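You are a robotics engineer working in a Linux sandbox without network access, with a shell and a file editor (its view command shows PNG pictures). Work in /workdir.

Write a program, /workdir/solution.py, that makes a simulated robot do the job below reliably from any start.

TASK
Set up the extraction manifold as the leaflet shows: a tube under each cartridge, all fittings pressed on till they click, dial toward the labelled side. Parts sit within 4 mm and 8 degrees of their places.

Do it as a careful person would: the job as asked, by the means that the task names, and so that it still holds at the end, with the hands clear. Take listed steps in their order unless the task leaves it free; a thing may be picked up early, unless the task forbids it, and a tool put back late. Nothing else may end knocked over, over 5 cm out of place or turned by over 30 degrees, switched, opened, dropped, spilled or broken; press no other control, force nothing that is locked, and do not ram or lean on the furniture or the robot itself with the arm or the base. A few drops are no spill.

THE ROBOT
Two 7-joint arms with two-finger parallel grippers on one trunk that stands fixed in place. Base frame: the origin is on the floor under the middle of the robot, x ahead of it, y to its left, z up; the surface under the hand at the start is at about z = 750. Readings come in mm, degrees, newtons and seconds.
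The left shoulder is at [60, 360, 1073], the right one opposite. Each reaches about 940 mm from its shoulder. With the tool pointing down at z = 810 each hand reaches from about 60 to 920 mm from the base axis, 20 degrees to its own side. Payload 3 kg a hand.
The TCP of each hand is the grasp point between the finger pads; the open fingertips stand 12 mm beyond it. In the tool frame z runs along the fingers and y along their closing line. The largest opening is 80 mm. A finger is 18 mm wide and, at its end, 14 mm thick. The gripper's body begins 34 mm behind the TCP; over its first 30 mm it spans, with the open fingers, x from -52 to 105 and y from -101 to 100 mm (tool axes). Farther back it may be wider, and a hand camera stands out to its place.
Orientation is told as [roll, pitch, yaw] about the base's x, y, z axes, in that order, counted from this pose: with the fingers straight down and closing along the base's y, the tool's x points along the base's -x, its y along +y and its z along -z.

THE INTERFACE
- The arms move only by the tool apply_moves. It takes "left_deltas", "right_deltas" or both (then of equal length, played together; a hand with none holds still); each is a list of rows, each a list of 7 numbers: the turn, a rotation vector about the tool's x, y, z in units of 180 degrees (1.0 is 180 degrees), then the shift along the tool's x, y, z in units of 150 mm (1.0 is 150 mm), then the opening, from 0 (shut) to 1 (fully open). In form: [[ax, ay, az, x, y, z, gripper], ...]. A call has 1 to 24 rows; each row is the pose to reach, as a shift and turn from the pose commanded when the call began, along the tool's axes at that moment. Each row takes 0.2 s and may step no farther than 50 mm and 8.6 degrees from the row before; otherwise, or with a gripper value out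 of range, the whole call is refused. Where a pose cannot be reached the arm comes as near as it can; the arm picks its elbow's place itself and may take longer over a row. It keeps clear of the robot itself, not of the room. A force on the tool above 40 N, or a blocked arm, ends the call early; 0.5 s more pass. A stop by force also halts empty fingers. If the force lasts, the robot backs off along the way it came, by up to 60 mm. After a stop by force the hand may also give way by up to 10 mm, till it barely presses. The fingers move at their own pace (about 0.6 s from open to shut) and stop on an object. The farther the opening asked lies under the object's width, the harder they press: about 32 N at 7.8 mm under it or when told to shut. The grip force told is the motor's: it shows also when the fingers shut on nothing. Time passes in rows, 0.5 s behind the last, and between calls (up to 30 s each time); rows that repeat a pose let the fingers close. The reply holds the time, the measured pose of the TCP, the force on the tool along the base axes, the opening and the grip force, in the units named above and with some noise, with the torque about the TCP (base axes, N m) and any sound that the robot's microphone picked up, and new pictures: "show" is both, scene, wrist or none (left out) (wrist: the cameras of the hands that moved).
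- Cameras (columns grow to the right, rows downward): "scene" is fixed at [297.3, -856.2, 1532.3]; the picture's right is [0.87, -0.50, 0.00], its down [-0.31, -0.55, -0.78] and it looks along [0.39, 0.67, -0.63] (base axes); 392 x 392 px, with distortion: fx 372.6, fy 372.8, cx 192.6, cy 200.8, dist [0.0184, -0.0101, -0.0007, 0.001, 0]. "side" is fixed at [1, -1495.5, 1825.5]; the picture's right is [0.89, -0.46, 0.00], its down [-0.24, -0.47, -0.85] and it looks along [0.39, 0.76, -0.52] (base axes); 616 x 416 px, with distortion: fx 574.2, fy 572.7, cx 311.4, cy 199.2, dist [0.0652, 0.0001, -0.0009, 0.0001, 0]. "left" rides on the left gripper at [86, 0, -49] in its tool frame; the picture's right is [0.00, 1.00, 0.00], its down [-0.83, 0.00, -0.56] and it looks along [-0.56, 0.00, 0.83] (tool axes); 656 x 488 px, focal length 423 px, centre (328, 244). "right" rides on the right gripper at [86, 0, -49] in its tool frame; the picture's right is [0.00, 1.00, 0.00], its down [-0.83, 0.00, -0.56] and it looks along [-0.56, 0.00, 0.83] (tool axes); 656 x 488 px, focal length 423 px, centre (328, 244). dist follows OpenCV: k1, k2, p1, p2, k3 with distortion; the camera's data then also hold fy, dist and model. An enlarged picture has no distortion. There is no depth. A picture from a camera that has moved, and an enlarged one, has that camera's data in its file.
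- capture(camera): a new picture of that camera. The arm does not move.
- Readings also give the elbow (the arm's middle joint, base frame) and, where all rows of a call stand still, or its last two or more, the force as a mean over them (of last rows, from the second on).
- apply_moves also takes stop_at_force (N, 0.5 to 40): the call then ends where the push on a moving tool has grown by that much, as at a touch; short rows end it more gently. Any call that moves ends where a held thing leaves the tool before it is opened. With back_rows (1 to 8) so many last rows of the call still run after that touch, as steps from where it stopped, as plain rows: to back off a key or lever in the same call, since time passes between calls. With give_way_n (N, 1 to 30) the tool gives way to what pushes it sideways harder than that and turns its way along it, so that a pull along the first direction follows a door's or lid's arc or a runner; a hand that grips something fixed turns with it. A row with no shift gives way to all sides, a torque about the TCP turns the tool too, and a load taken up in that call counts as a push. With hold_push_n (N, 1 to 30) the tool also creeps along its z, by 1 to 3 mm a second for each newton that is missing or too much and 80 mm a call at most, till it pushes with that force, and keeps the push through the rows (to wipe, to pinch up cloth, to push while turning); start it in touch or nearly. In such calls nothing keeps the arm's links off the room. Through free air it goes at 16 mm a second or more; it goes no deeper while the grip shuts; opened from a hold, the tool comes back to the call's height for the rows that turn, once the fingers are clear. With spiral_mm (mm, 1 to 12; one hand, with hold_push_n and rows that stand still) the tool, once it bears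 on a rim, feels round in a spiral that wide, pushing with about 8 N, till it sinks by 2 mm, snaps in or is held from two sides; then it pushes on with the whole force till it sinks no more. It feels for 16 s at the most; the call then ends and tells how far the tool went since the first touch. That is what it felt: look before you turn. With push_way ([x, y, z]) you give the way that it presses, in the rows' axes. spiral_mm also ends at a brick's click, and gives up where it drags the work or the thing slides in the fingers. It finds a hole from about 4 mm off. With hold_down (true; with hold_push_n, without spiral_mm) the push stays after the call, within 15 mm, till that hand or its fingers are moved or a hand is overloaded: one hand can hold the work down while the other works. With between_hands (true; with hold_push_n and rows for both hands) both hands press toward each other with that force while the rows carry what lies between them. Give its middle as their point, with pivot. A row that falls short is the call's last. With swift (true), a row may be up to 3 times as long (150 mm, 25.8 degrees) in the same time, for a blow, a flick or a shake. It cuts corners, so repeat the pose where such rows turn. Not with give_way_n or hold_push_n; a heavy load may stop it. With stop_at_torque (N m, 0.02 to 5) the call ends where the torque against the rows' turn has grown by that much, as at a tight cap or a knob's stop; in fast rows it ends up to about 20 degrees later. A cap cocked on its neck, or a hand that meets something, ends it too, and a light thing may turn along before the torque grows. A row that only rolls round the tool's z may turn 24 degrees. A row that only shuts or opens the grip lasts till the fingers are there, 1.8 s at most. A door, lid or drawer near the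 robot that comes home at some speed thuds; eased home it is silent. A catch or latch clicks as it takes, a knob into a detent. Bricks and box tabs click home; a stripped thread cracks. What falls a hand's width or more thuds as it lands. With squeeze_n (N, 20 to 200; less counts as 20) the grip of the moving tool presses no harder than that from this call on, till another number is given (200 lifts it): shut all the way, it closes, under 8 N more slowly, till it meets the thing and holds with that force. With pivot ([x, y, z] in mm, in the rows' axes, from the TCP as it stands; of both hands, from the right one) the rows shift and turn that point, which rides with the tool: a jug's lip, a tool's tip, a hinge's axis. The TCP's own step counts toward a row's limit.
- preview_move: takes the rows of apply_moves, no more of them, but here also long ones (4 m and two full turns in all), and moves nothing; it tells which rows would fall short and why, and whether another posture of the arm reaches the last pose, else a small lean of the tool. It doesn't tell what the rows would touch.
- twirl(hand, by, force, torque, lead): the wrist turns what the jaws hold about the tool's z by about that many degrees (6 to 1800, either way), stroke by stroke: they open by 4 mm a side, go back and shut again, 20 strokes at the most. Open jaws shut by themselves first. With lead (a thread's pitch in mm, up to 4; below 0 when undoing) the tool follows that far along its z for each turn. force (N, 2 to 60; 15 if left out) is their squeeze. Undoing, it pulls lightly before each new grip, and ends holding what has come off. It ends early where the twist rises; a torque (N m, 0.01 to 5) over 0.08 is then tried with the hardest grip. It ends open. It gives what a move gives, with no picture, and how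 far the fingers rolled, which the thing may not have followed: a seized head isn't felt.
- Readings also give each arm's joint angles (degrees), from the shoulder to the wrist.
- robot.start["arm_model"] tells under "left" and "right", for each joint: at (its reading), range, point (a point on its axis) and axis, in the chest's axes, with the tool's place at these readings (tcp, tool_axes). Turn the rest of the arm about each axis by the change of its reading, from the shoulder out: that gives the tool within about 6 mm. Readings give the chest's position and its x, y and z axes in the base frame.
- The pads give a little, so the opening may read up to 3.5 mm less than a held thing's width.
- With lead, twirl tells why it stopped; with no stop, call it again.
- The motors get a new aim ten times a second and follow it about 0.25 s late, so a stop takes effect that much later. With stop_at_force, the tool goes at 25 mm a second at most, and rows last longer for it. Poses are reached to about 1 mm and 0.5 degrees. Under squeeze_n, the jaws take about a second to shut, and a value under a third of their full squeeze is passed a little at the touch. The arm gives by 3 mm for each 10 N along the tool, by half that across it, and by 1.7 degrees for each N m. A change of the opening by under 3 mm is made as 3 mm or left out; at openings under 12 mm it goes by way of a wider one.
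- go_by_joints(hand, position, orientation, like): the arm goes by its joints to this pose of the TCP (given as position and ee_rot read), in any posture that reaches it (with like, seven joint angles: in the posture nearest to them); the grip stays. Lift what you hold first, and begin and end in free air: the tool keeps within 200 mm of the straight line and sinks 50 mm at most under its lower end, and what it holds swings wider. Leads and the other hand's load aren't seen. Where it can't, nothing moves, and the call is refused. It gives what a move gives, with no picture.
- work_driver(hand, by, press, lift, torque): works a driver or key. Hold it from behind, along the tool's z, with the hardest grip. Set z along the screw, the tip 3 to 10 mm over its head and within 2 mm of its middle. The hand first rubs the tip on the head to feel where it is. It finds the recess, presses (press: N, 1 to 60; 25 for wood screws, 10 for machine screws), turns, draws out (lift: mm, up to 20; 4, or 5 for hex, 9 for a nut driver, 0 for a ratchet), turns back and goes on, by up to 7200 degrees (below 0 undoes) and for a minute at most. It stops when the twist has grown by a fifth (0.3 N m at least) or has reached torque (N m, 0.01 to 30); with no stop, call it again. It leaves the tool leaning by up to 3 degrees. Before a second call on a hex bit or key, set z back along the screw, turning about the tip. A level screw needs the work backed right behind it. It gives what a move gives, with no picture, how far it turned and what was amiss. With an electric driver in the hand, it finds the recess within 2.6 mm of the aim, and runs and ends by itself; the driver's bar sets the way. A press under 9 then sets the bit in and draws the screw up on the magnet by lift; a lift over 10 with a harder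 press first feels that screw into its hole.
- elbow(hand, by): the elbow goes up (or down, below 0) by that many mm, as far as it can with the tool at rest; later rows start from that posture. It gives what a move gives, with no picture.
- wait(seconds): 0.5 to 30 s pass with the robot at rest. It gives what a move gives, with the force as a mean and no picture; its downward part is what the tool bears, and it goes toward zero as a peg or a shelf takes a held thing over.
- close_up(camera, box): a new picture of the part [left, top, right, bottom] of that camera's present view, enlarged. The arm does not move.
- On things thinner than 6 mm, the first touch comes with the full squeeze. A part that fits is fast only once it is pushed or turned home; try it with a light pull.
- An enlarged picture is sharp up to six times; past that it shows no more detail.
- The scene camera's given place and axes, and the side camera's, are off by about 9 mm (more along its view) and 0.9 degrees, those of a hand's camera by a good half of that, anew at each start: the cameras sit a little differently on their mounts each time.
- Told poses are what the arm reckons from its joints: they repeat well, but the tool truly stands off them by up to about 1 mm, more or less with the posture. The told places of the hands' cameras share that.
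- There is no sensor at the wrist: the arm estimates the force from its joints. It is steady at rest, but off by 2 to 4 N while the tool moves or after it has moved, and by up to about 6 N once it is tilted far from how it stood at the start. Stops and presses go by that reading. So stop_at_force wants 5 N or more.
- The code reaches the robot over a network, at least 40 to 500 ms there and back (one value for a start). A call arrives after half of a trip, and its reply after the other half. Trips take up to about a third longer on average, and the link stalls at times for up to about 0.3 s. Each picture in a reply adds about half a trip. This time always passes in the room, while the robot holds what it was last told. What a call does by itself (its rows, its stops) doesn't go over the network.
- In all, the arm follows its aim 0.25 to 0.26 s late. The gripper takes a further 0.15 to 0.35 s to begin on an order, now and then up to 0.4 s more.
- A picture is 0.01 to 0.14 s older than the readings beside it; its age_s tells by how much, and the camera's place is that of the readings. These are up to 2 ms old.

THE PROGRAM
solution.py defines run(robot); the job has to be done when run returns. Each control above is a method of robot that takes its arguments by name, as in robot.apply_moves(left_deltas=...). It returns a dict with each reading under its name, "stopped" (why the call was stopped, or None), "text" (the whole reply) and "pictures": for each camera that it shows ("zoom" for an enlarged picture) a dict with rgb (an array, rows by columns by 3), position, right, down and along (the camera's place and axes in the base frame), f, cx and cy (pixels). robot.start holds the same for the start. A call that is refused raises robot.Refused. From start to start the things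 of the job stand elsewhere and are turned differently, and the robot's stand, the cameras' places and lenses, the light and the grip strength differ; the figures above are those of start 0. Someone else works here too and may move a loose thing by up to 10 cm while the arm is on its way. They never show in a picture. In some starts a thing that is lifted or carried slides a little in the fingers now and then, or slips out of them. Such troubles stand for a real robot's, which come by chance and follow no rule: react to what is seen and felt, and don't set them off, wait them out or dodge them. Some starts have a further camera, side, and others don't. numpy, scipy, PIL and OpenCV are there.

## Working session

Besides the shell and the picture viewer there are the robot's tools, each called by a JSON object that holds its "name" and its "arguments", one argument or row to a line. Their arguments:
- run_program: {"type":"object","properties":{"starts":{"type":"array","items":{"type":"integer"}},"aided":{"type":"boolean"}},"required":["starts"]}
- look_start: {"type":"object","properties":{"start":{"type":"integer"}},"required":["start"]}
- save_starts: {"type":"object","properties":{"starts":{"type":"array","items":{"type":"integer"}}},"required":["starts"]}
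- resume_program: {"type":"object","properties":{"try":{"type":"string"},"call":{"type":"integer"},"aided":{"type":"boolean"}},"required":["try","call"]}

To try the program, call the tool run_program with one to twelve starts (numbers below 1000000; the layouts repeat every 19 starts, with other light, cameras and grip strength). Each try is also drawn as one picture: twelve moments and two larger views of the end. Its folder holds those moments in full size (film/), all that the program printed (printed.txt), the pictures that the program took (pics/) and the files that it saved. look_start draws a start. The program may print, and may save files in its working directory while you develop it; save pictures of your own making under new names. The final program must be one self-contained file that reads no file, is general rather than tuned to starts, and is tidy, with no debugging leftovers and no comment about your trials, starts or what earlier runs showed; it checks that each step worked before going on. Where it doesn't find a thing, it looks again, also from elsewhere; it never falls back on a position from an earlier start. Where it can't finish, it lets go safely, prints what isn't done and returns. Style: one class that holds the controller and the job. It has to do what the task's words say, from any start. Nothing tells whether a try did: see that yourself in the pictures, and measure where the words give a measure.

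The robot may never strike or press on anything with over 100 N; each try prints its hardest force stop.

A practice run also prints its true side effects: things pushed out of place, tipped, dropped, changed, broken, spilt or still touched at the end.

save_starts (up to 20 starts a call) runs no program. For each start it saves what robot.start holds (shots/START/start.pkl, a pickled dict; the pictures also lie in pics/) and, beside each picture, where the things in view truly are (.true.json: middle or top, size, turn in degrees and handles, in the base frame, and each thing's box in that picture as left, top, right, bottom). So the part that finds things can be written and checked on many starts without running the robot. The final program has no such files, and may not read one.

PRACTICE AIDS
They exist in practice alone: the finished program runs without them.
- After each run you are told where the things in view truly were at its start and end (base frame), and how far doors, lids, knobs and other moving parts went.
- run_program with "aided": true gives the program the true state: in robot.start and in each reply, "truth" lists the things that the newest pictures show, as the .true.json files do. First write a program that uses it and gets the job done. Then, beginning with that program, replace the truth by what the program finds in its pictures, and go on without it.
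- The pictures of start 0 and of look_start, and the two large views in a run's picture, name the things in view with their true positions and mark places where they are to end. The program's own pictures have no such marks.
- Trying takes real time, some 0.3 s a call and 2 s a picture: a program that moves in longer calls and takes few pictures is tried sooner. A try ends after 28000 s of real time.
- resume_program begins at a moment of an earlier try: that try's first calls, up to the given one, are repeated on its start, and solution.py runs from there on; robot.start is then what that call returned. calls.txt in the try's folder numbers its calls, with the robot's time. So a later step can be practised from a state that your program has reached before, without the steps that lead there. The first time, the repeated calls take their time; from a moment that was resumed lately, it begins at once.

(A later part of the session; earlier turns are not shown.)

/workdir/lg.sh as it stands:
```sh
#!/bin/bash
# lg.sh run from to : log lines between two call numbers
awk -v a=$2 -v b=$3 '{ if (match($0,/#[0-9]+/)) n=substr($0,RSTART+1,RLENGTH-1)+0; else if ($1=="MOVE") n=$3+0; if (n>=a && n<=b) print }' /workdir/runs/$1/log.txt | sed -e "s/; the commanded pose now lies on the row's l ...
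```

```bash
cd /workdir && W=170 ./lg.sh 031_start204 690 760 | head -90; ls runs/031_start204 | head -5; ls runs/031_start204/survey*
```

```text
 #690 t1162 r n3 p[727.2 111.5 837. ] F[ 0. -0.5 1.1] o25.6 g0 
 #691 t1163 r n5 {F10} p[729.7 117.5 811.9] F[1.2 0.1 3.1] o25.6 g0 
 #692 t1164 r n1 p[729.8 117.4 811.8] F[1.3 0. 3.1] o14.8 g34 
 #693 t1170 r n24 sw p[ 734.6 -182.7 1065.8] F[ 0.8 -0.3 1.5] o14.8 g34 
 #694 t1172 r n7 sw p[ 736.2 -222.1 995. ] F[0.4 0.3 1.8] o14.8 g34 
 fit v695 cartridge 0.49 d[-0.3 -1.3 -1.7] r[-1.6 0.3 -0.4]
 fit v695 cartridge 0.89 d[-0.2 -1.1 -0.8] r[ 1. -0. -0.2]
 fit v695 cartridge 0.86 d[ 0. 0.2 -0.3] r[-0.3 0. -0. ]
 fit v695 stopcock 0.79 d[0.3 0. 0. ] r[0. 0. 1.]
 #696 t1174 r n1 p[ 737.3 -221. 987. ] F[ 1.1 -1.8 3.2] o14.8 g34 
 fit v697 cartridge 0.84 d[-0.3 0.1 -0.1] r[ 0. 0.2 -0.6]
 fit v697 stopcock 0.80 d[ 0.3 -0. 0. ] r[0. 0. 0.9]
 #698 t1179 r n24 {F24} p[ 737.2 -221.4 974. ] F[ 0.5 -1.9 6.1] o14.8 g34 stopped in row 22: FORCE {'heard': 'snap', 'T': [0.06, 0.15, 0.15]}
 #699 t1180 r n1 p[ 736.2 -221.2 974.1] F[ 2.2 -1. 0.3] o14.8 g34 
 #700 t1181 r n1 p[ 736.5 -221.2 975.5] F[ 1.9 -0.9 -0.1] o37.4 g0 
 #701 t1182 r n4 p[ 736.1 -221.2 1020.1] F[ 0.5 -1.3 0.5] o37.4 g0 
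 fit v702 cartridge 0.88 d[-0.9 0.4 0.3] r[-0.2 0.5 -1.5]
MOVE call 702 t1182 step 18: gauge 1 right -118/8r15>-0/8r15 to lid [37. 0. 21.] cost 3.3 
 #703 t1188 r n24 sw p[775.6 31.3 886. ] F[-0.8 0.3 1.9] o51.5 g0 
 fit v704 gauge 0.78 d[-0.5 -0.1 -0.1] r[ 0.1 -0. -0.2]
 #705 t1190 r n3 p[784.5 31.1 852.8] F[ 1.3 -1.2 -0.3] o51.5 g0 
 #706 t1192 r n5 {F10} p[792.9 30.5 829.2] F[1.2 1.4 2.2] o51.5 g0 
 #707 t1193 r n1 p[792.9 30.3 829.2] F[1.2 1.2 2.2] o40.7 g34 
 #708 t1196 r n10 sw p[793.7 30.1 984.5] F[ 2. -1.1 2.4] o0.0 g19 stopped in row 8: the held thing left the tool 
TROUBLE step 18 call 708 a thing has slipped out of the jaws
 #709 t1197 r n1 p[793.8 30.1 984.6] F[0.9 0. 2.5] o0.0 g18 
 #710 t1198 r n6 sw p[ 767.3 16.2 1134. ] F[ 0.2 -0.3 0.8] o0.0 g19 
 joints [-54.5 -33.8 -4.1 141.7 -2.2 72.1 -57.3] asked [-54.8 -33.7 -3.8 141.6 -2.2 72.1 -57.3]
 #711 t1203 r go_by n0 p[ 249.8 -679.7 1135. ] F[ 1.8 -1.6 2.3] o0.0 g19 
 #712 t1204 r n1 sw p[ 250.3 -680.1 1100.4] F[ 0.9 -1.2 2.1] o0.0 g19 
 #713 t1207 l n9 sw p[ 457.8 182.6 1130.8] F[-0.2 0.2 0.5] o79.9 g0 
 #716 t1209 l n5 sw p[ 539.9 359.7 1091.1] F[ 1.6 -1.1 1.5] o79.9 g0 
 #719 t1212 l n5 sw p[ 595.3 117.6 1069. ] F[ 0. -1.1 0.9] o79.9 g0 
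 #722 t1215 l n10 sw p[ 549.3 60.7 1069. ] F[ 0. -1.7 0.3] o79.9 g0 
 #725 t1225 l n19 sw p[ 250.1 659.5 1100.8] F[1.8 0.3 1.4] o79.9 g0 
 found {'tube': 5, 'cartridge': 5, 'stopcock': 5, 'plug': 1, 'gauge': 0, 'rack': 1, 'tank': 1, 'lid': 1, 'carrier': 1}
TROUBLE step 18 call 725 no gauge is to be seen
 #726 t1226 r n3 sw p[ 532.8 -473.5 1129.6] F[ 2.5 -0.9 2. ] o79.2 g0 
 joints [-55.2 -33.7 -3.3 142.2 -2.2 71.4 -57.2] asked [-54.8 -33.6 -3.8 142.2 -2.2 71.4 -57.3]
 #727 t1230 r go_by n0 p[ 249.9 -679.7 1130.5] F[ 1.3 -1.2 1. ] o79.2 g0 
 #728 t1231 r n1 sw p[ 250.2 -679.8 1099.7] F[1.2 0.4 2.5] o79.2 g0 
 #729 t1234 l n10 sw p[ 431.3 116.2 1134.7] F[0.2 1.3 1.8] o79.9 g0 
 #732 t1236 l n6 sw p[ 523.7 273.9 1078.8] F[-0.7 1. -1.5] o79.9 g0 
 #735 t1239 l n8 sw p[ 578.8 95.1 1073. ] F[1.9 1.4 2.1] o79.9 g0 
 #738 t1242 l n5 sw p[ 521.8 -27.7 1085.7] F[1.2 2. 1.6] o79.9 g0 
 #741 t1253 l n21 sw p[ 249.9 659.8 1100.4] F[-0.6 -1.5 0.9] o79.9 g0 
 found {'tube': 5, 'cartridge': 5, 'stopcock': 5, 'plug': 1, 'gauge': 0, 'rack': 1, 'tank': 1, 'lid': 1, 'carrier': 1}
TROUBLE step 18 call 741 no gauge is to be seen
 #742 t1254 r n3 sw p[ 501.9 -563.4 1130.4] F[ 2. -0.3 1. ] o79.2 g0 
 joints [-54.9 -33.8 -3.8 142.3 -2.2 71.4 -57.3] asked [-54.8 -33.6 -3.8 142.2 -2.2 71.4 -57.3]
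 #743 t1256 r go_by n0 p[ 249.3 -680. 1130.3] F[ 1.6 -1.3 1.1] o79.2 g0 
 #744 t1257 r n1 sw p[ 250.8 -679.7 1100.1] F[ 0.4 -0.2 2.3] o79.2 g0 
 #745 t1259 l n10 sw p[ 458.2 149.4 1112.7] F[ 2.1 -0.8 1. ] o79.9 g0 
 #748 t1261 l n6 sw p[ 542.4 313.9 1065.3] F[ 0.2 -1.5 2.5] o79.9 g0 
 #751 t1264 l n7 sw p[ 614. 111.4 1046.2] F[-1.1 -1.7 0.9] o79.9 g0 
 #754 t1267 l n6 sw p[ 545.6 20.6 1057.9] F[ 2.5 -0.8 2.5] o79.9 g0 
 #757 t1278 l n20 sw p[ 251.5 660.3 1102. ] F[ 1.2 -2.6 0.8] o79.9 g0 
 found {'tube': 5, 'cartridge': 5, 'stopcock': 5, 'plug': 1, 'gauge': 1, 'rack': 1, 'tank': 1, 'lid': 1, 'carrier': 1}
TROUBLE step 18 call 757 no gauge can be reached
 #758 t1280 r n4 sw p[ 528. -515.3 1141.7] F[ 0.2 -0.1 2.6] o79.2 g0 
 joints [-55.2 -33.8 -3.4 140.5 -1.8 73.4 -57.3] asked [-54.8 -33.9 -3.8 140.6 -2.2 73.2 -57.3]
 #759 t1285 r go_by n0 p[ 250.2 -679.9 1142.2] F[ 2. -1.2 1.8] o79.2 g0 
 #760 t1286 r n2 sw p[ 250.2 -679.5 1099.4] F[-0.4 -1. 2.3] o79.2 g0 
calls.txt
film
film.png
log.txt
pics
runs/031_start204/survey0724.pkl
runs/031_start204/survey0740.pkl
runs/031_start204/survey0756.pkl
runs/031_start204/survey0772.pkl
runs/031_start204/survey0788.pkl
runs/031_start204/survey0804.pkl
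runs/031_start204/survey0822.pkl
```

View /workdir/runs/031_start204/film.png

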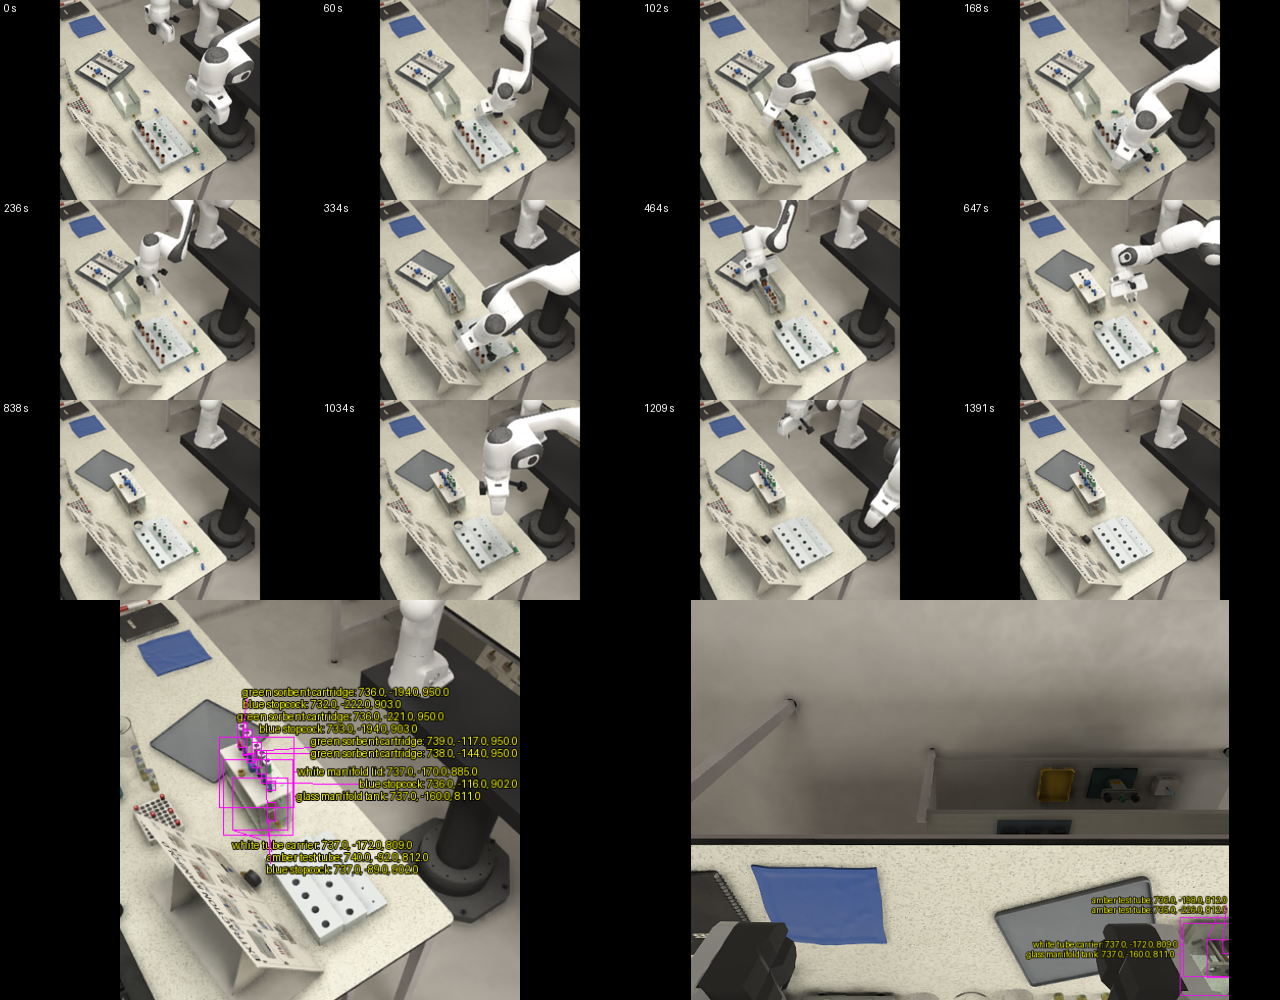

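```bash
cd /workdir && export OMP_NUM_THREADS=1 && cat src/e_find.py && cat n9.py && cat t91.py && python vv.py 031_start204 746 747 749 750 752 753 755 756
```

```text
    def refit(self, name, views, slack, least=CLEAR, reaches=(4, 2, 1.2, 1.2)):
        """Fits a known thing anew, in doubt also from a little aside; tells whether it was seen."""
        kind, known, others = kind_of(name), self.pose(name), self.shapes([name])
        pose, score = best_fit(kind, spun(kind, known), views, others, slack, reaches)
        if score < SURE:
            aside = [frame(*way * 0.8 * reaches[0]) @ known for way in np.vstack([np.eye(2), -np.eye(2)])]
            other, better = best_fit(kind, aside, views, others, slack, reaches)
            pose, score = (other, better) if better > score + 0.05 else (pose, score)
        if score >= least:
            self.note(name, raised(pose, known[2, 3] - pose[2, 3]) if upright(known) else pose, self.things[name][0])
        return score >= least

    def add(self, kind, pose, holder=None):
        names = (f'{kind} {number}' for number in itertools.count(1))
        name = next(name for name in names if name not in self.things) if kind in NEEDED else kind
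        self.note(name, pose, holder)
        return name

    def forget(self, name):
        for other in self.held_by(name):
            self.forget(other)
        self.placed = {step: other for step, other in self.placed.items() if other != name}
        del self.things[name]

    def missing(self, kind):
        return sum(kind_of(name) == kind for name in self.things) < NEEDED.get(kind, 1)

    def within_work(self, pose):
        """Whether a place is on the part of the bench that the job takes up."""
        if 'rack' not in self.things:
            return 250 < pose[0, 3] < 1000 and abs(pose[1, 3]) < 800
        x, y, _ = carry(inv(self.pose('rack')), pose[:3, 3])
        return -220 < x < 215 and -850 < y < 420

    def accounted_for(self, view, pixel, colour):
        """Whether a known thing, or the hand, shows that colour there."""
        solids = stack(view.hand + self.shapes())
        rays = at_height(view, pixel + 3 * np.array([[0, 0], [1, 0], [-1, 0], [0, 1], [0, -1]]), BENCH)
        met, _ = cast(solids, view.pose[:3, 3], rays)
        return (solids.colour[met[met >= 0]] == colour).any()

    def sightings(self, kind, views, stances, slack, shelf=None):
        """Yields fits of a shape to the patches of its colour, the likeliest first; with a shelf, to those on it."""
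        marks, colour, guesses = (stances @ SHAPES[kind][0][2])[:, :3, 3], SHAPES[kind][0][0], []
        for view in views:
            for pixel, area in spots(view, NAMES[colour]):
                poses = stances.copy()
                poses[:, :3, 3] += at_height(view, pixel, marks[:, 2:]) - marks
                mark = poses[0] @ SHAPES[kind][0][2]
                on_shelf = not shelf or (np.abs(inv(shelf[2]) @ mark[:, 3])[:2] < shelf[3][:2] + 12).all()
                if self.within_work(mark) and on_shelf:
                    share = area / mark_areas(kind, poses, view)
                    alike = likeness(kind, poses, view) * (share > 0.25) * (share < 1.5)
                    likeliest = np.argsort(-alike)[:18 if kind == 'carrier' else 4]
                    guesses.append((alike.max(), view, pixel, poses[likeliest]))
        for alike, view, pixel, poses in sorted(guesses, key=lambda guess: -guess[0]):
            if alike > 0.25 and not self.accounted_for(view, pixel, colour):
                pose, score = best_fit(kind, poses, [view], self.shapes(), slack, (7, 5, 3, 2))
                if score > 0.8 * SEEN:
                    yield *best_fit(kind, twins(kind, pose, 180), views, self.shapes(), slack, (5, 3, 1.5)), None

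    def in_rack(self, kind, views):
        """Yields fits to what stands in the rack's free holes."""
        for seat in self.free_holes(kind, 360) if 'rack' in self.things else ():
            spins = range(0, 360, 360 if kind in ROUND else 45)
            poses = np.array([self.pose('rack') @ seat @ frame(yaw=spin) for spin in spins])
            if max(likeness(kind, poses, view).max() for view in views) > 0.15:
                yield *best_fit(kind, poses, views, self.shapes(), SEATED, (3, 2)), 'rack'

    def lying(self, kind, views):
        """Yields fits to what lies on the bench, has fallen on the rack or the lid, or is propped on something."""
        shelves = [solid for name, part in (('rack', slice(3)), ('lid', slice(1, 2))) if name in self.things
                   for solid in moved(self.pose(name), SHAPES[name][part])]
        props = [frame(pitch=-22), frame(z=0.37 * GRIP[kind][3], pitch=22)]
        searches = [(None, [frame()], LOOSE, 3 + 3 * NEEDED[kind]),
                    *((shelf, [frame()], ASKEW, 4) for shelf in shelves), (None, props, ASKEW, 6)]
        for shelf, slopes, slack, most in searches:
            level = shelf[2][2, 3] + shelf[3][2] if shelf else BENCH
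            stances = np.array([frame(z=level, yaw=yaw) @ slope @ stance
                                for yaw in range(0, 360, 15) for slope in slopes for stance in LYING[kind]])
            yield from itertools.islice(self.sightings(kind, views, stances, slack, shelf), most)

    def trust(self, pose):
        """A fit counts less where close looks have shown nothing."""
        return 0.8 ** sum(gap(pose, other)[0] < 40 for other in self.doubted)

    def find(self, kind, fits):
        """Adds things of a kind until none is missing: clear fits at once, fair ones if none is better."""
        def take(pose, score, holder, least):
            vacant = room_around(pose @ SHAPES[kind][0][2], np.zeros((1, 4)), self.obstacles(), 2) > 0
            if score >= least and self.missing(kind) and vacant:
                self.add(kind, pose, holder)

        fair = []
        for pose, score, holder in fits if self.missing(kind) else ():
            fair.append((pose, score * self.trust(pose), holder))
            take(*fair[-1], SURE)
            if not self.missing(kind):
                break
        for each in sorted(fair, key=lambda each: -each[1]):
            take(*each, SEEN)

    def find_standing(self, kind, views, stances):
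        found = self.sightings('filled rack' if kind == 'rack' else kind, views, np.array(stances), UPRIGHT)
        self.find(kind, itertools.islice(found, 6))

    def find_stack(self, views):
        """Finds the tank anew, where it was or where a label shows; the topmost big thing in it tells which."""
        top = [name for name in ('tank', 'carrier', 'lid') if name in self.things and self.base(name) == 'tank'][-1]
        best, places = (self.pose(top), SEEN), [self.pose('tank')]
        known, self.things = self.things, {name: self.things[name] for name in self.things if self.base(name) != 'tank'}
        labels = self.sightings('tank', views, np.array(STANDING['tank']), UPRIGHT)
        places += [each[0] for each in itertools.islice(labels, 3)]
        self.things = known
        for place in places:
            self.note('tank', place)
            found = fit(top, self.pose(top), views, self.shapes([top]), UPRIGHT, (7, 4, 2, 1.2, 1.2))
            best = max(best, found, key=lambda each: each[1])
        self.shift(top, best[0])

    def find_at_seat(self, views):
        """Looks whether the next step's thing is at its seat already: home, or else to be taken again."""
        number, (kind, host, seat, depth) = self.next_step()
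        goal = self.pose(host) @ seat
        leans = [frame(z=depth - 1, pitch=pitch, roll=roll) for pitch in (0, -15, 15) for roll in (0, -15, 15)]
        pose, score = best_fit(kind, goal @ np.array([frame(), *leans]), views, self.shapes(), ASKEW, (7, 5, 3, 1.5))
        if score >= CLEAR and upright(pose):
            if gap(pose, goal)[0] < 5 and (kind not in FITTINGS or self.clicked == number):
                self.placed[number] = self.add(kind, goal, host)
            elif score * self.trust(pose) >= CLEAR and any(likeness(kind, pose[None], view) > 0.25 for view in views):
                self.add(kind, pose)

    def find_all(self, views):
        """Looks for each thing where it was last, and for what is missing everywhere."""
        if 'rack' in self.things:
            self.refit('rack', views, UPRIGHT, SEEN, (18, 10, 5, 2, 1.2))
        if 'tank' in self.things:
            self.find_stack(views)
        for name in self.held_by(None) + self.held_by('rack'):
            slack = SEATED if upright(self.pose(name)) else LOOSE
            if name not in ('rack', 'tank') and not self.refit(name, views, slack):
                self.forget(name)
        if 'tank' in self.things and self.missing(self.next_step()[1][0]):
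            self.find_at_seat(views)
        for kind, stances in STANDING.items():
            self.find_standing(kind, views, stances)
        for kind in NEEDED:
            self.find(kind, itertools.chain(self.in_rack(kind, views), self.lying(kind, views)))

exec(open('/workdir/dev/off.py').read())
job,views=resurvey(sys.argv[1]); job.find_all(views)
for n in job.things:
    if job.things[n][0] in (None,'rack'): print(n,show(inv(job.pose('rack'))@job.pose(n)))
sheet([cv2.resize(draw(job,views[int(k)],[n for n in job.things if kind_of(n) in ('gauge',)]),(656,488)) for k in sys.argv[2:]],2)
exec(open('/workdir/dev/off.py').read())
exec(open('/workdir/t21.py').read().split("if __name__")[0].split('\n',1)[1])
job,V=resurvey(sys.argv[1]); job.find_all(V); print(dry(job,True))Traceback (most recent call last):
  File "/workdir/vv.py", line 5, in <module>
    v=getv(run,int(a.rstrip('r'))); im=np.ascontiguousarray(v.rgb[::-1,::-1]) if a.endswith('r') else over(v)
  File "<string>", line 47, in getv
FileNotFoundError: [Errno 2] No such file or directory: '/workdir/runs/031_start204/v746.pkl'
```

View /workdir/v.png

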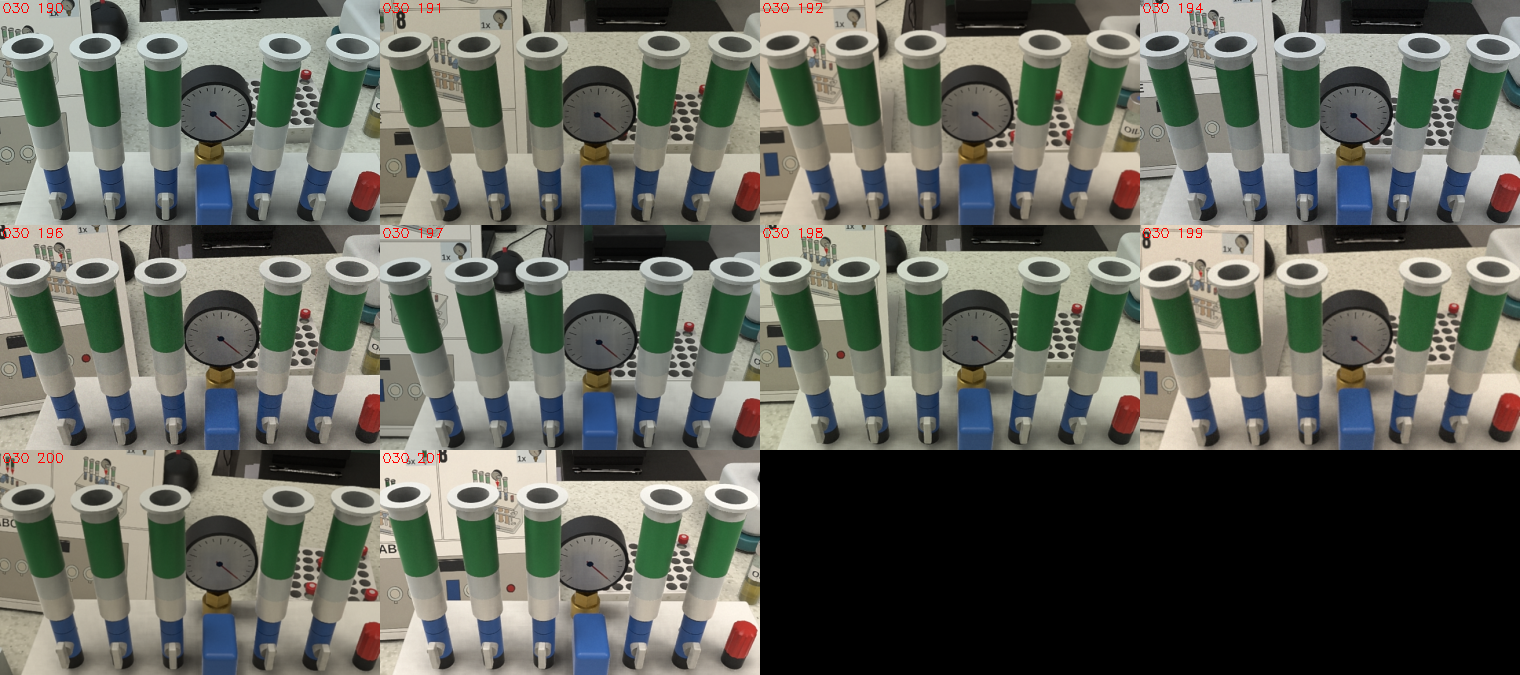

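```bash
cd /workdir && export OMP_NUM_THREADS=1 && python n9.py runs/031_start204/survey0756.pkl 0 2 3 4 5 6; cat src/f_plan.py
```

```text
rack    0.0    0.0    0.0 lean   0.0 to  178.1  x-axis    0.0/ -0.0
tank   77.2 -204.3    0.1 lean   0.0 to -174.4  x-axis   -2.4/  0.0
gauge 1  217.2  -28.3    6.3 lean  65.5 to  113.6  x-axis  -66.2/ 65.5

    # ---- planning

    def feasible(self, hand, tools, costs, openings, solids, lift, ways=0):
        """Yields those tool poses that the open hand can come to, go their way from and rise from, the likeliest first.

        Each comes as its index, its cost, and that cost with the want of room round the hand added.
        """
        arm, count = self.arms[hand], len(tools)
        openings, ways = np.broadcast_to(openings, count), np.broadcast_to(ways, (count, 3))
        joints, reached = postures(arm, tools)
        failures = sum(norm((tools - spent)[:, :3] * [40, 40, 40, 1], axis=(1, 2)) < 15 for spent in self.spent)
        reached, costs = reached & (failures < 2), costs + 1.5 * failures
        for nearby in (tools @ frame(z=-60), raised(tools, lift + 15)):
            if reached.any():
                reached[reached] = nearest_postures(arm, nearby[reached], joints[reached])[1]
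        costs, (places, axes, _) = np.where(reached, costs + strain(arm, joints), np.inf), chain(arm, joints)
        for k in np.argsort(costs)[:np.isfinite(costs).sum()]:
            room, back = 9, -tools[k, :3, 2]
            for shift in (0 * back, 20 * back, 60 * back, (0, 0, 15), (0, 0, lift + 15), ways[k])[:5 + ways[k].any()]:
                if room >= 2.5:
                    room = room_at(frame(*shift) @ tools[k], places[k] + shift, axes[k],
                                   hand_balls(openings[k]), solids, room)
            if room >= 2.5:
                yield k, costs[k], costs[k] + ((9 - room) / 6.5) ** 2

    def grips(self, hand, name, start, to_stand, lift):
        """The grips by which the hand can take a thing at `start`, or the one that it has, with their costs."""
        kind, (holder, held), usable = kind_of(name), self.things[name], {}
        if holder in HANDS:  # to be stood up, its tip must be in the camera's sight
            fit_for_it = holder == hand and not (to_stand and held[0, 2] > 0.5)
            return [(grip(inv(held), self.state[hand + '_opening'] + 1, 0), 0)] if fit_for_it else []
        ways = standing_grips(kind) if upright(start) else lying_grips(kind, start, to_stand)
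        solids, body = self.obstacles([name]), cover(SHAPES[kind], 6, -1)
        found = self.feasible(hand, np.array([start @ way.take for way in ways]), np.array([way.cost for way in ways]),
                              [way.opening for way in ways], solids, lift)
        for k, _, cost in sorted(found, key=lambda each: each[2]):
            swing = untwist(ways[k].take @ inv(ways[k].held))  # as the jaws shut
            passed = [start @ twist(swing * share) for share in (0.5, 1) if norm(swing) >= 1]
            if all(room_around(pose, body, solids, 2) > 1.5 for pose in passed):
                alike = ways[k].held[2] if kind in ROUND else ways[k].held  # a round thing can be turned as need be
                usable.setdefault((alike.round(2) + 0).tobytes(), (ways[k], cost + 0.2 * (hand != self.working)))
        return list(usable.values())

    def transfer(self, name, start, host, seats, depth, costs=0, act=None, ways=0):
        """The best hand and grip that take a thing from `start` to one of the seats on the host, if any do."""
        solids, best = self.obstacles([name]), None
        goals, costs = self.pose(host) @ np.array(seats), np.broadcast_to(costs, len(seats))
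        ways = np.broadcast_to(ways, (len(seats), 3))
        lift = RACK_DEPTH.get(kind_of(name), 10) if self.things[name][0] == 'rack' else 10
        leaning = (kind_of(name), host) == ('cartridge', 'rack') and depth > 0  # its flange might catch on the pads
        play = PLAY + 8 * leaning
        for hand in HANDS:
            usable = self.grips(hand, name, start, upright(goals[0]), lift)
            pairs = list(itertools.product(usable[:1000 // len(goals) + 3], range(len(goals))))
            if not pairs:
                continue
            found = self.feasible(hand, np.array([goals[goal] @ way.held for (way, _), goal in pairs]),
                                  np.array([cost + costs[goal] for (_, cost), goal in pairs]),
                                  [round(way.width) + play for (way, _), _ in pairs], solids, depth,
                                  [ways[goal] for _, goal in pairs])
            for tried, (k, least, cost) in enumerate(found):
                if best and least + tried / 100 >= best.cost:
                    break
                (way, _), goal = pairs[k]
                eye = (raised(goals[goal] @ way.held, depth + 4) @ CAMERA)[:3, 3]
                watched = carry(goals[goal], [(0, 0, depth + height) for height in (4, 14, 24)])
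                cost += 2 * np.mean(cast(solids, eye, watched)[1] < norm(watched - eye, axis=1) - 8)
                if not best or cost < best.cost:
                    best = SimpleNamespace(name=name, hand=hand, grip=way, host=host, seat=seats[goal],
                                           depth=depth, lift=lift, cost=cost, act=act or self.put, way=ways[goal])
        return best

    def to_seat(self, name, start, step):
        """The move that does a step of the leaflet."""
        kind, host, seat, depth = step
        spins = range(0, 360, 15 if kind in ROUND else 360)
        if upright(start) and kind_of(name) == kind:
            return self.transfer(name, start, host, [seat @ frame(yaw=spin) for spin in spins], depth)

    def free_holes(self, kind, step=15):
        taken = [self.things[other][1][:2, 3] for other in self.held_by('rack')]
        return np.array([seat @ frame(yaw=spin) for seat in RACK_SEATS.get(kind, ()) for spin in range(0, 360, step)
                         if all(norm(seat[:2, 3] - place) > 12 for place in taken)]).reshape(-1, 4, 4)

    def to_rack(self, name, start, _):
        """The move that stands a thing in a free hole of the rack, as near to the tank as may be."""
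        holder, now = self.things[name]
        seats = self.free_holes(kind_of(name))
        seats = seats[seats[:, 1, 3] < (now[1, 3] - 20 if holder == 'rack' else np.inf)]
        if len(seats):
            return self.transfer(name, start, 'rack', seats, RACK_DEPTH[kind_of(name)], seats[:, 1, 3] / 100)

    def cost_among(self, things, name, start, step):
        """What a step would cost if these were the things."""
        known, self.things = self.things, things
        move, self.things = self.to_seat(name, start, step), known
        return move.cost if move else np.inf

    def turned(self, name, start, step, things=None):
        """The move that turns a thing in its hole, all or part of the way, so that it can be taken for the step."""
        kind, rack = kind_of(name), self.pose('rack')
        if self.things[name][0] != 'rack' or kind in ROUND:
            return None
        hole = min(RACK_SEATS[kind], key=lambda seat: gap(rack @ seat, start)[0])
        seats = [hole @ frame(yaw=spin) for spin in range(0, 360, 30)]
        costs = [self.cost_among(things or self.things, name, rack @ seat, step) for seat in seats]
        holds = [{(hand, way.held.tobytes()) for hand in HANDS
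                  for way, _ in self.grips(hand, name, rack @ seat, True, 10)} for seat in seats]
        for _ in range(2):
            costs = [min([cost] + [later + 10 for later, theirs in zip(costs, holds) if mine & theirs])
                     for cost, mine in zip(costs, holds)]
        move = self.transfer(name, start, 'rack', seats, RACK_DEPTH[kind], costs)
        return move if move and gap(rack @ move.seat, start)[1] > 10 else None

    def to_bench(self, name, start, _):
        """The move that lays a lying thing down elsewhere, where it can be taken for standing up."""
        kind, solids, rack = kind_of(name), self.obstacles([name]), self.pose('rack')
        if self.things[name][0] in HANDS:
            start = self.taken_at @ self.things[name][1]
        if upright(start) or kind not in LYING:
            return None
        flat = min((frame(yaw=heading(start[:3, 2])) @ stance for stance in LYING[kind]),
                   key=lambda pose: gap(pose, start)[1])
        if kind != 'gauge':
            flat = flat @ frame(yaw=heading((inv(flat) @ start)[:3, 0]))
        flat[:2, 3] -= (flat @ SHAPES[kind][0][2])[:2, 3]
        body, way = cover(SHAPES[kind], 10, -1), lying_grips(kind, raised(flat, BENCH), True)[0]
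        spots = (frame(-80, y, 0, yaw) @ flat for y in range(-270, 300, 45) for yaw in range(0, 360, 30))
        seats = np.array([seat for seat in spots if room_around(rack @ seat, body, solids, 25) >= 25]).reshape(-1, 4, 4)
        holes, costs = self.free_holes(kind), np.full(len(seats), np.inf)
        for hand in HANDS if len(seats) and len(holes) else ():
            standing = self.feasible(hand, rack @ holes @ way.held, holes[:, 1, 3] / 200, way.opening, solids, 10)
            for _, _, later in itertools.islice(standing, 1):
                far = np.abs(seats[:, 1, 3]) / 500
                for k, _, cost in self.feasible(hand, rack @ seats @ way.take, far, way.opening, solids, 10):
                    costs[k] = min(costs[k], cost + later)
        if np.isfinite(costs).any():
            return self.transfer(name, start, 'rack', seats[np.isfinite(costs)], 0, costs[np.isfinite(costs)])

    def swept(self, name, start, _):
        """The move that pushes a lying thing toward the open, with a tube or a cartridge for a stick."""
        def cramped(point):
            room = room_around(frame(*point[:2], BENCH + 6), np.array([[0, 0, 0, -1e-6]]), solids, 60)
            return 60 - room + max(0, carry(inv(rack), point)[0] + 60)

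        sticks = [other for other in self.held_by(self.working) or self.held_by('rack') if kind_of(other) in STICKS]
        if upright(start) or not sticks or self.things[name][0]:
            return None
        solids, rack, pushes = self.obstacles([name]), self.pose('rack'), []
        shaft = np.array([[0, 0, height, 8.0] for height in range(12, 80, 6)])
        now = cramped(carry(start, (0, 0, GRIP[kind_of(name)][3] / 2)))
        for begin, way, outcome in strokes(kind_of(name), start):
            room = min(room_around(frame(*way * share) @ begin, shaft, solids, 6) for share in np.linspace(0, 1, 7))
            if room >= 2 and cramped(outcome) < now - 4:
                pushes.append((cramped(outcome) / 8 - room / 4, begin, way))
        pushes = [(cost, inv(rack) @ begin @ frame(yaw=spin), way)
                  for cost, begin, way in sorted(pushes, key=lambda push: push[0])[:8] for spin in range(0, 360, 30)]
        sticks.sort(key=lambda other: (STICKS.index(kind_of(other)), -self.pose(other)[1, 3]))
        for stick in sticks if pushes else ():
            (costs, seats, ways), act = zip(*pushes), functools.partial(self.sweep, name)
            move = self.transfer(stick, self.pose(stick), 'rack', seats, 0, costs, act, ways)
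            if move:
                return move

    def near_tank(self):
        """Where the tank is to stand: as it does, or just so much nearer as to be off the leaflet and in reach."""
        rack, tank = self.pose('rack'), self.pose('tank')
        tank = frame(*rack[:2, 0] * min(0, DEEPEST - (inv(rack) @ tank)[0, 3])) @ tank
        socket = carry(tank, (37, 0, 0))[:2]
        inward = min((arm.shoulder - socket for arm in self.arms.values()), key=norm)
        return frame(*unit(inward) * max(0, norm(inward) - REACH)) @ tank

    def choose(self, names, step):
        """The best move for one of these things: the step itself, a stop on the way, or clearing a neighbour away."""
        lying = [name for name in self.held_by(None) if not upright(self.pose(name))]
        nearby = [name for name in lying if name not in names
                  and any(gap(self.pose(name), self.pose(other))[0] < 200 for other in names if other in lying)]
        for these, how in ((names, self.to_seat), (names, self.to_rack), (names, self.turned), (names, self.to_bench),
                           (names, self.swept), (nearby, self.to_rack), (nearby, self.to_bench)):
            for name in these:
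                move = how(name, self.pose(name), step)
                if move:
                    return move

    def make_room(self, step):
        """Before the tank is built on: the move that clears away what lies beside it, or that draws it nearer."""
        place = self.near_tank()
        walls = stack(moved(place, SHAPES['tank']))
        beside = [name for name in self.held_by(None) if not upright(self.pose(name))
                  and room_around(self.pose(name), cover(SHAPES[kind_of(name)], 10, -1), walls, 65) < 65]
        move = self.choose(beside, step)
        if not move and gap(place, self.pose('tank'))[0] > 5:
            return self.transfer('tank', self.pose('tank'), 'rack', [inv(self.pose('rack')) @ place], 0, act=self.draw)
        return move

    def gauge_turned(self):
        """Before the lid is in the way: the move that turns the gauge, if it couldn't be taken as it is at the end."""
        for name in (name for name in self.held_by('rack') if kind_of(name) == 'gauge'):
            later = {other: self.things[other] for other in ('rack', 'tank', name)}
            for number, (kind, host, seat, _) in enumerate(STEPS[:-1]):
                holder = host if host in STANDING else f'stopcock {host}'
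                later[f'{kind} {number}' if kind in NEEDED else kind] = holder, seat
            if self.cost_among(later, name, self.pose(name), STEPS[-1]) > 3:
                return self.turned(name, self.pose(name), STEPS[-1], later)

    def plan(self, step):
        """The next move toward a step. What the hand holds comes first; one stick is kept while it may be needed."""
        kind, held = step[0], self.held_by(self.working)
        if 'rack' not in self.things or 'tank' not in self.things:
            raise RuntimeError('the rack and the tank are not both to be seen')
        wanted = sorted((name for name in self.held_by(None) + self.held_by('rack') if kind_of(name) == kind),
                        key=lambda name: gap(self.pose(name), self.pose('tank'))[0])
        lying = [name for name in wanted if not upright(self.pose(name))]
        move = self.make_room(step) if kind == 'carrier' else self.gauge_turned() if kind == 'lid' else None
        if lying and kind in STICKS and len(wanted) - len(lying) + len(held) < 2:
            move = self.choose(lying, step)
        move = move or self.choose(held if kind in map(kind_of, held) else wanted, step)
        if held and not (move and move.name in held):
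            move = self.choose(held, step)
        if not move:
            raise RuntimeError(f'no {kind} can be reached' if wanted or held else f'no {kind} is to be seen')
        return move
```

View /workdir/v.png

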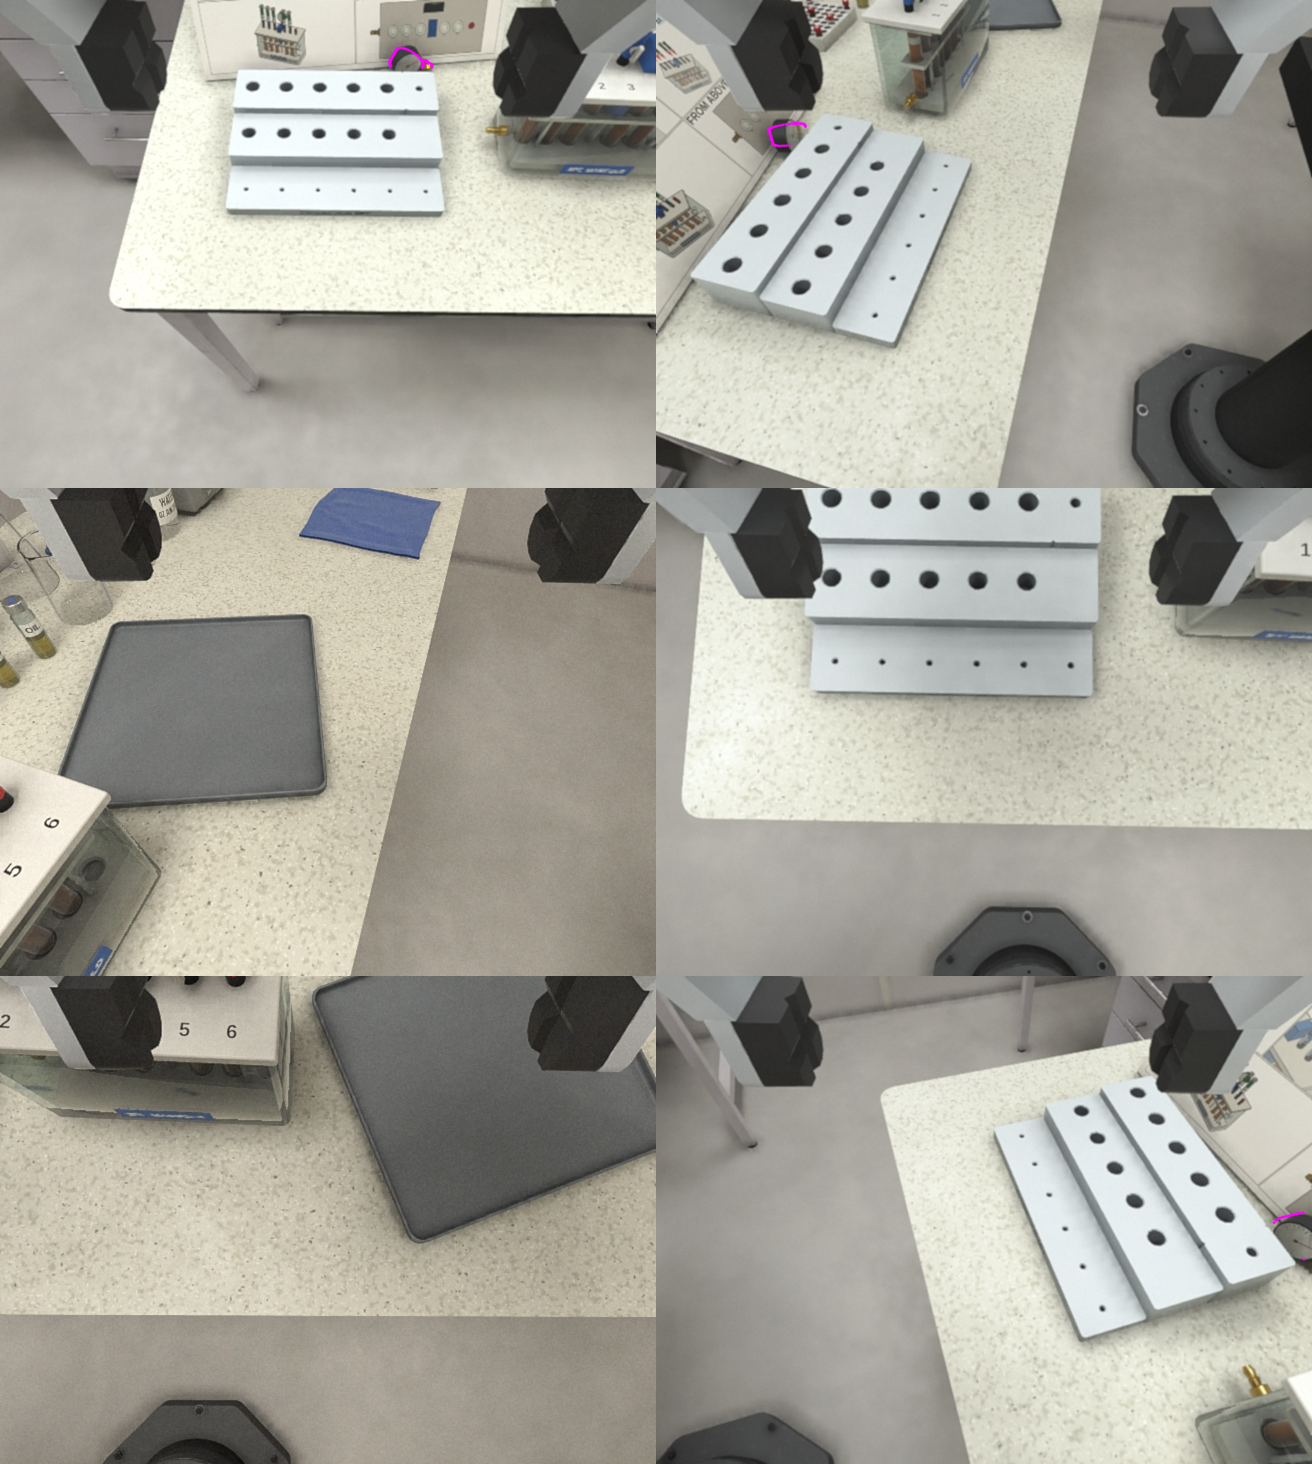

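```bash
cd /workdir && export OMP_NUM_THREADS=1 && cat m9.py; python m9.py 2>&1 | tail -60
```

```text
exec(open('/workdir/dev/off.py').read())
# slips: where the hand was, where the thing was found
for d in sorted(glob.glob('runs/01[5-9]_*')+glob.glob('runs/02[0-9]_*')):
    if not os.path.exists(d+'/log.txt'): continue
    L=open(d+'/log.txt').read().split('\n'); mv=None
    S=sorted(glob.glob(d+'/state*.pkl'))
    for i,l in enumerate(L):
        if l.startswith('MOVE'): mv=l; t0=None; rows=[]
        m=re.match(r'   #(\d+) t(\d+) (.) (\w+) n(\d+) (.*)p\[([^\]]*)\].* o([\d.]+) g(\d+) (.*)',l)
        if not m or not mv: continue
        if t0 is None and int(m[9])>15 and m[5]=='1' and float(m[8])>3: t0=int(m[2]); p0=np.array(m[7].split(),float); rows=[]; continue
        if t0 is not None: rows.append(m[4][:2]+m[5])
        if 'left the tool' in l:
            call=int(m[1]); p=np.array(m[7].split(),float); name=re.search(r': (\w+( \d)?) (left|right)',mv)[1]
            before=[f for f in S if int(f[-8:-4])<=call][-1]; after=[f for f in S if int(f[-8:-4])>call]
            def P(f):
                st=pickle.load(open(f,'rb'))[1]; job=ManifoldJob.__new__(ManifoldJob); vars(job).update(st)
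                return job,{n:(job.pose(n)@SHAPES[kind_of(n)][0][2])[:3,3] for n in job.things if job.base(n) and job.things[job.base(n)][0] not in HANDS}
            jb,B=P(before); end='?'
            if after:
                ja,A=P(after[0]); new=[a for n,a in A.items() if kind_of(n)==kind_of(name) and all(norm(a-b)>12 for k,b in B.items() if k!=name and kind_of(k)==kind_of(name))]
                end=' '.join('d%s=%.0f z%.0f'%(np.round(a-p)[:2],norm((a-p)[:2]),a[2]-750) for a in new) or 'LOST'
            r=carry(inv(jb.pose('rack')),p)
            row=re.search(r'row (\d+)',l)
            print(d[5:],name[:5],'dt%d'%(int(m[2])-(t0 or 0)),*rows,'row',row and row[1],'from',np.round(p0-p),'at rack',np.round(r),end)
017_start0 stopc dt6 ap23 row 23 from [ -79.  212. -153.] at rack [  81. -213.  197.] LOST
017_start10 carri dt2 ap14 row 5 from [   1.   -0. -137.] at rack [  22. -501.  230.] d[-0.  1.]=1 z87
017_start4 stopc dt4 ap3 go0 row None from [ -13. -262.  -67.] at rack [-68. 207. 103.] ?
019_start102 gauge dt2 ap15 row 6 from [   1.    0. -167.] at rack [139.   1. 246.] d[  76. -126.]=147 z9
019_start107 stopc dt7 ap24 ap10 row 6 from [ 103.   50. -110.] at rack [ -86. -213.  125.] d[  5. -85.]=85 z6
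019_start114 tube  dt1 ap10 row 5 from [  -0.    2. -116.] at rack [134. 125. 211.] d[1. 2.]=2 z47
022_start111 carri dt1 ap15 row 5 from [  -0.    0. -127.] at rack [  14. -512.  221.] d[ 0. -2.]=2 z87
022_start113 gauge dt2 ap11 row 6 from [  0.  -2. -45.] at rack [134.   4. 124.] LOST
022_start113 stopc dt4 ap9 go0 row None from [  -4.    8. -296.] at rack [-77.  24. 312.] LOST
022_start122 stopc dt3 ap9 row 9 from [  -0.    1. -310.] at rack [-52. 275. 326.] d[-43.  47.]=63 z6
024_start124 plug  dt4 ap16 ap4 row 1 from [164. 248. -16.] at rack [-79.  45.  29.] d[-1.  0.]=1 z6
024_start128 tube  dt2 ap13 row 4 from [ -0.  -1. -93.] at rack [134.  42. 193.] d[ 0. -0.]=0 z48
024_start130 stopc dt5 ap8 go0 row None from [  14. -206. -273.] at rack [-13.  -9. 288.] d[ 31. 188.]=191 z20
024_start132 stopc dt8 ap9 go0 ap6 row 5 from [ -85.  284. -102.] at rack [ -7.   6. 117.] d[ 7. -6.]=9 z28
025_start140 stopc dt5 ap24 row 22 from [  80. -139. -103.] at rack [-79. -61. 118.] LOST
025_start141 stopc dt8 ap22 ap2 ap24 row 6 from [ -91.  247. -133.] at rack [  94. -247.  176.] d[-25.  11.]=27 z138
025_start141 plug  dt5 ap9 go0 row None from [ -10.  -52. -283.] at rack [ -98. -191.  298.] LOST
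025_start146 stopc dt3 ap14 row 11 from [ 13.  29. -35.] at rack [-91. -92.  48.] d[12.  3.]=13 z5
026_start166 carri dt2 ap23 row 5 from [  0.   0. -98.] at rack [  23. -511.  191.] d[2. 4.]=4 z87
026_start166 lid dt1 ap21 row 5 from [ -1.  -0. -96.] at rack [ 131. -468.  142.] d[-0. -1.]=1 z34
027_start148 stopc dt6 ap3 go0 go0 go0 row None from [-59.   8. -68.] at rack [-29.   1.  83.] d[21. 24.]=32 z19
027_start148 stopc dt3 ap3 go0 row None from [-16.  -0. -59.] at rack [-71.   7.  75.] d[-60.  14.]=61 z6
027_start148 cartr dt5 ap3 go0 go0 row None from [-64.  48. -67.] at rack [-69. 134.  84.] d[ 182. -306.]=356 z217
027_start149 gauge dt2 ap22 row 5 from [  0.  -0. -86.] at rack [135.   1. 164.] d[  6. -76.]=76 z9
027_start153 stopc dt8 ap24 ap11 row 5 from [  84. -232.  -84.] at rack [-76.  42.  99.] LOST
027_start163 cartr dt5 ap24 row 22 from [130. 303. -54.] at rack [-76. -32.  69.] d[-7. 31.]=32 z10
028_start167 stopc dt640 row 6 from [-108.  219. -153.] at rack [ 109. -220.  197.] d[-33. -18.]=38 z138
028_start167 gauge dt2 ap24 row 7 from [   0.    0. -135.] at rack [140.   2. 214.] d[-134.  -59.]=147 z9
028_start173 gauge dt3 ap24 row 6 from [   0.    0. -109.] at rack [141.   1. 188.] d[-37. -14.]=39 z54
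028_start176 stopc dt2 ap2 row 2 from [  0.   0. -25.] at rack [-89. -98.  40.] d[ 7. 13.]=15 z6
029_start178 carri dt2 ap22 row 5 from [  0.  -1. -97.] at rack [  22. -492.  191.] d[-1.  5.]=5 z87
029_start182 carri dt2 ap23 row 6 from [   0.   -0. -119.] at rack [  19. -484.  213.] d[-3. -2.]=3 z87
029_start183 lid dt2 ap22 row 6 from [   0.   -0. -131.] at rack [ 135. -477.  177.] d[-5.  6.]=8 z34
029_start187 lid dt2 ap22 row 7 from [   0.   -0. -135.] at rack [ 121. -474.  181.] d[13.  6.]=15 z34
029_start189 stopc dt7 ap24 ap4 row 1 from [  12. -274.  -19.] at rack [-83.  77.  30.] d[ 2. 13.]=13 z6
```

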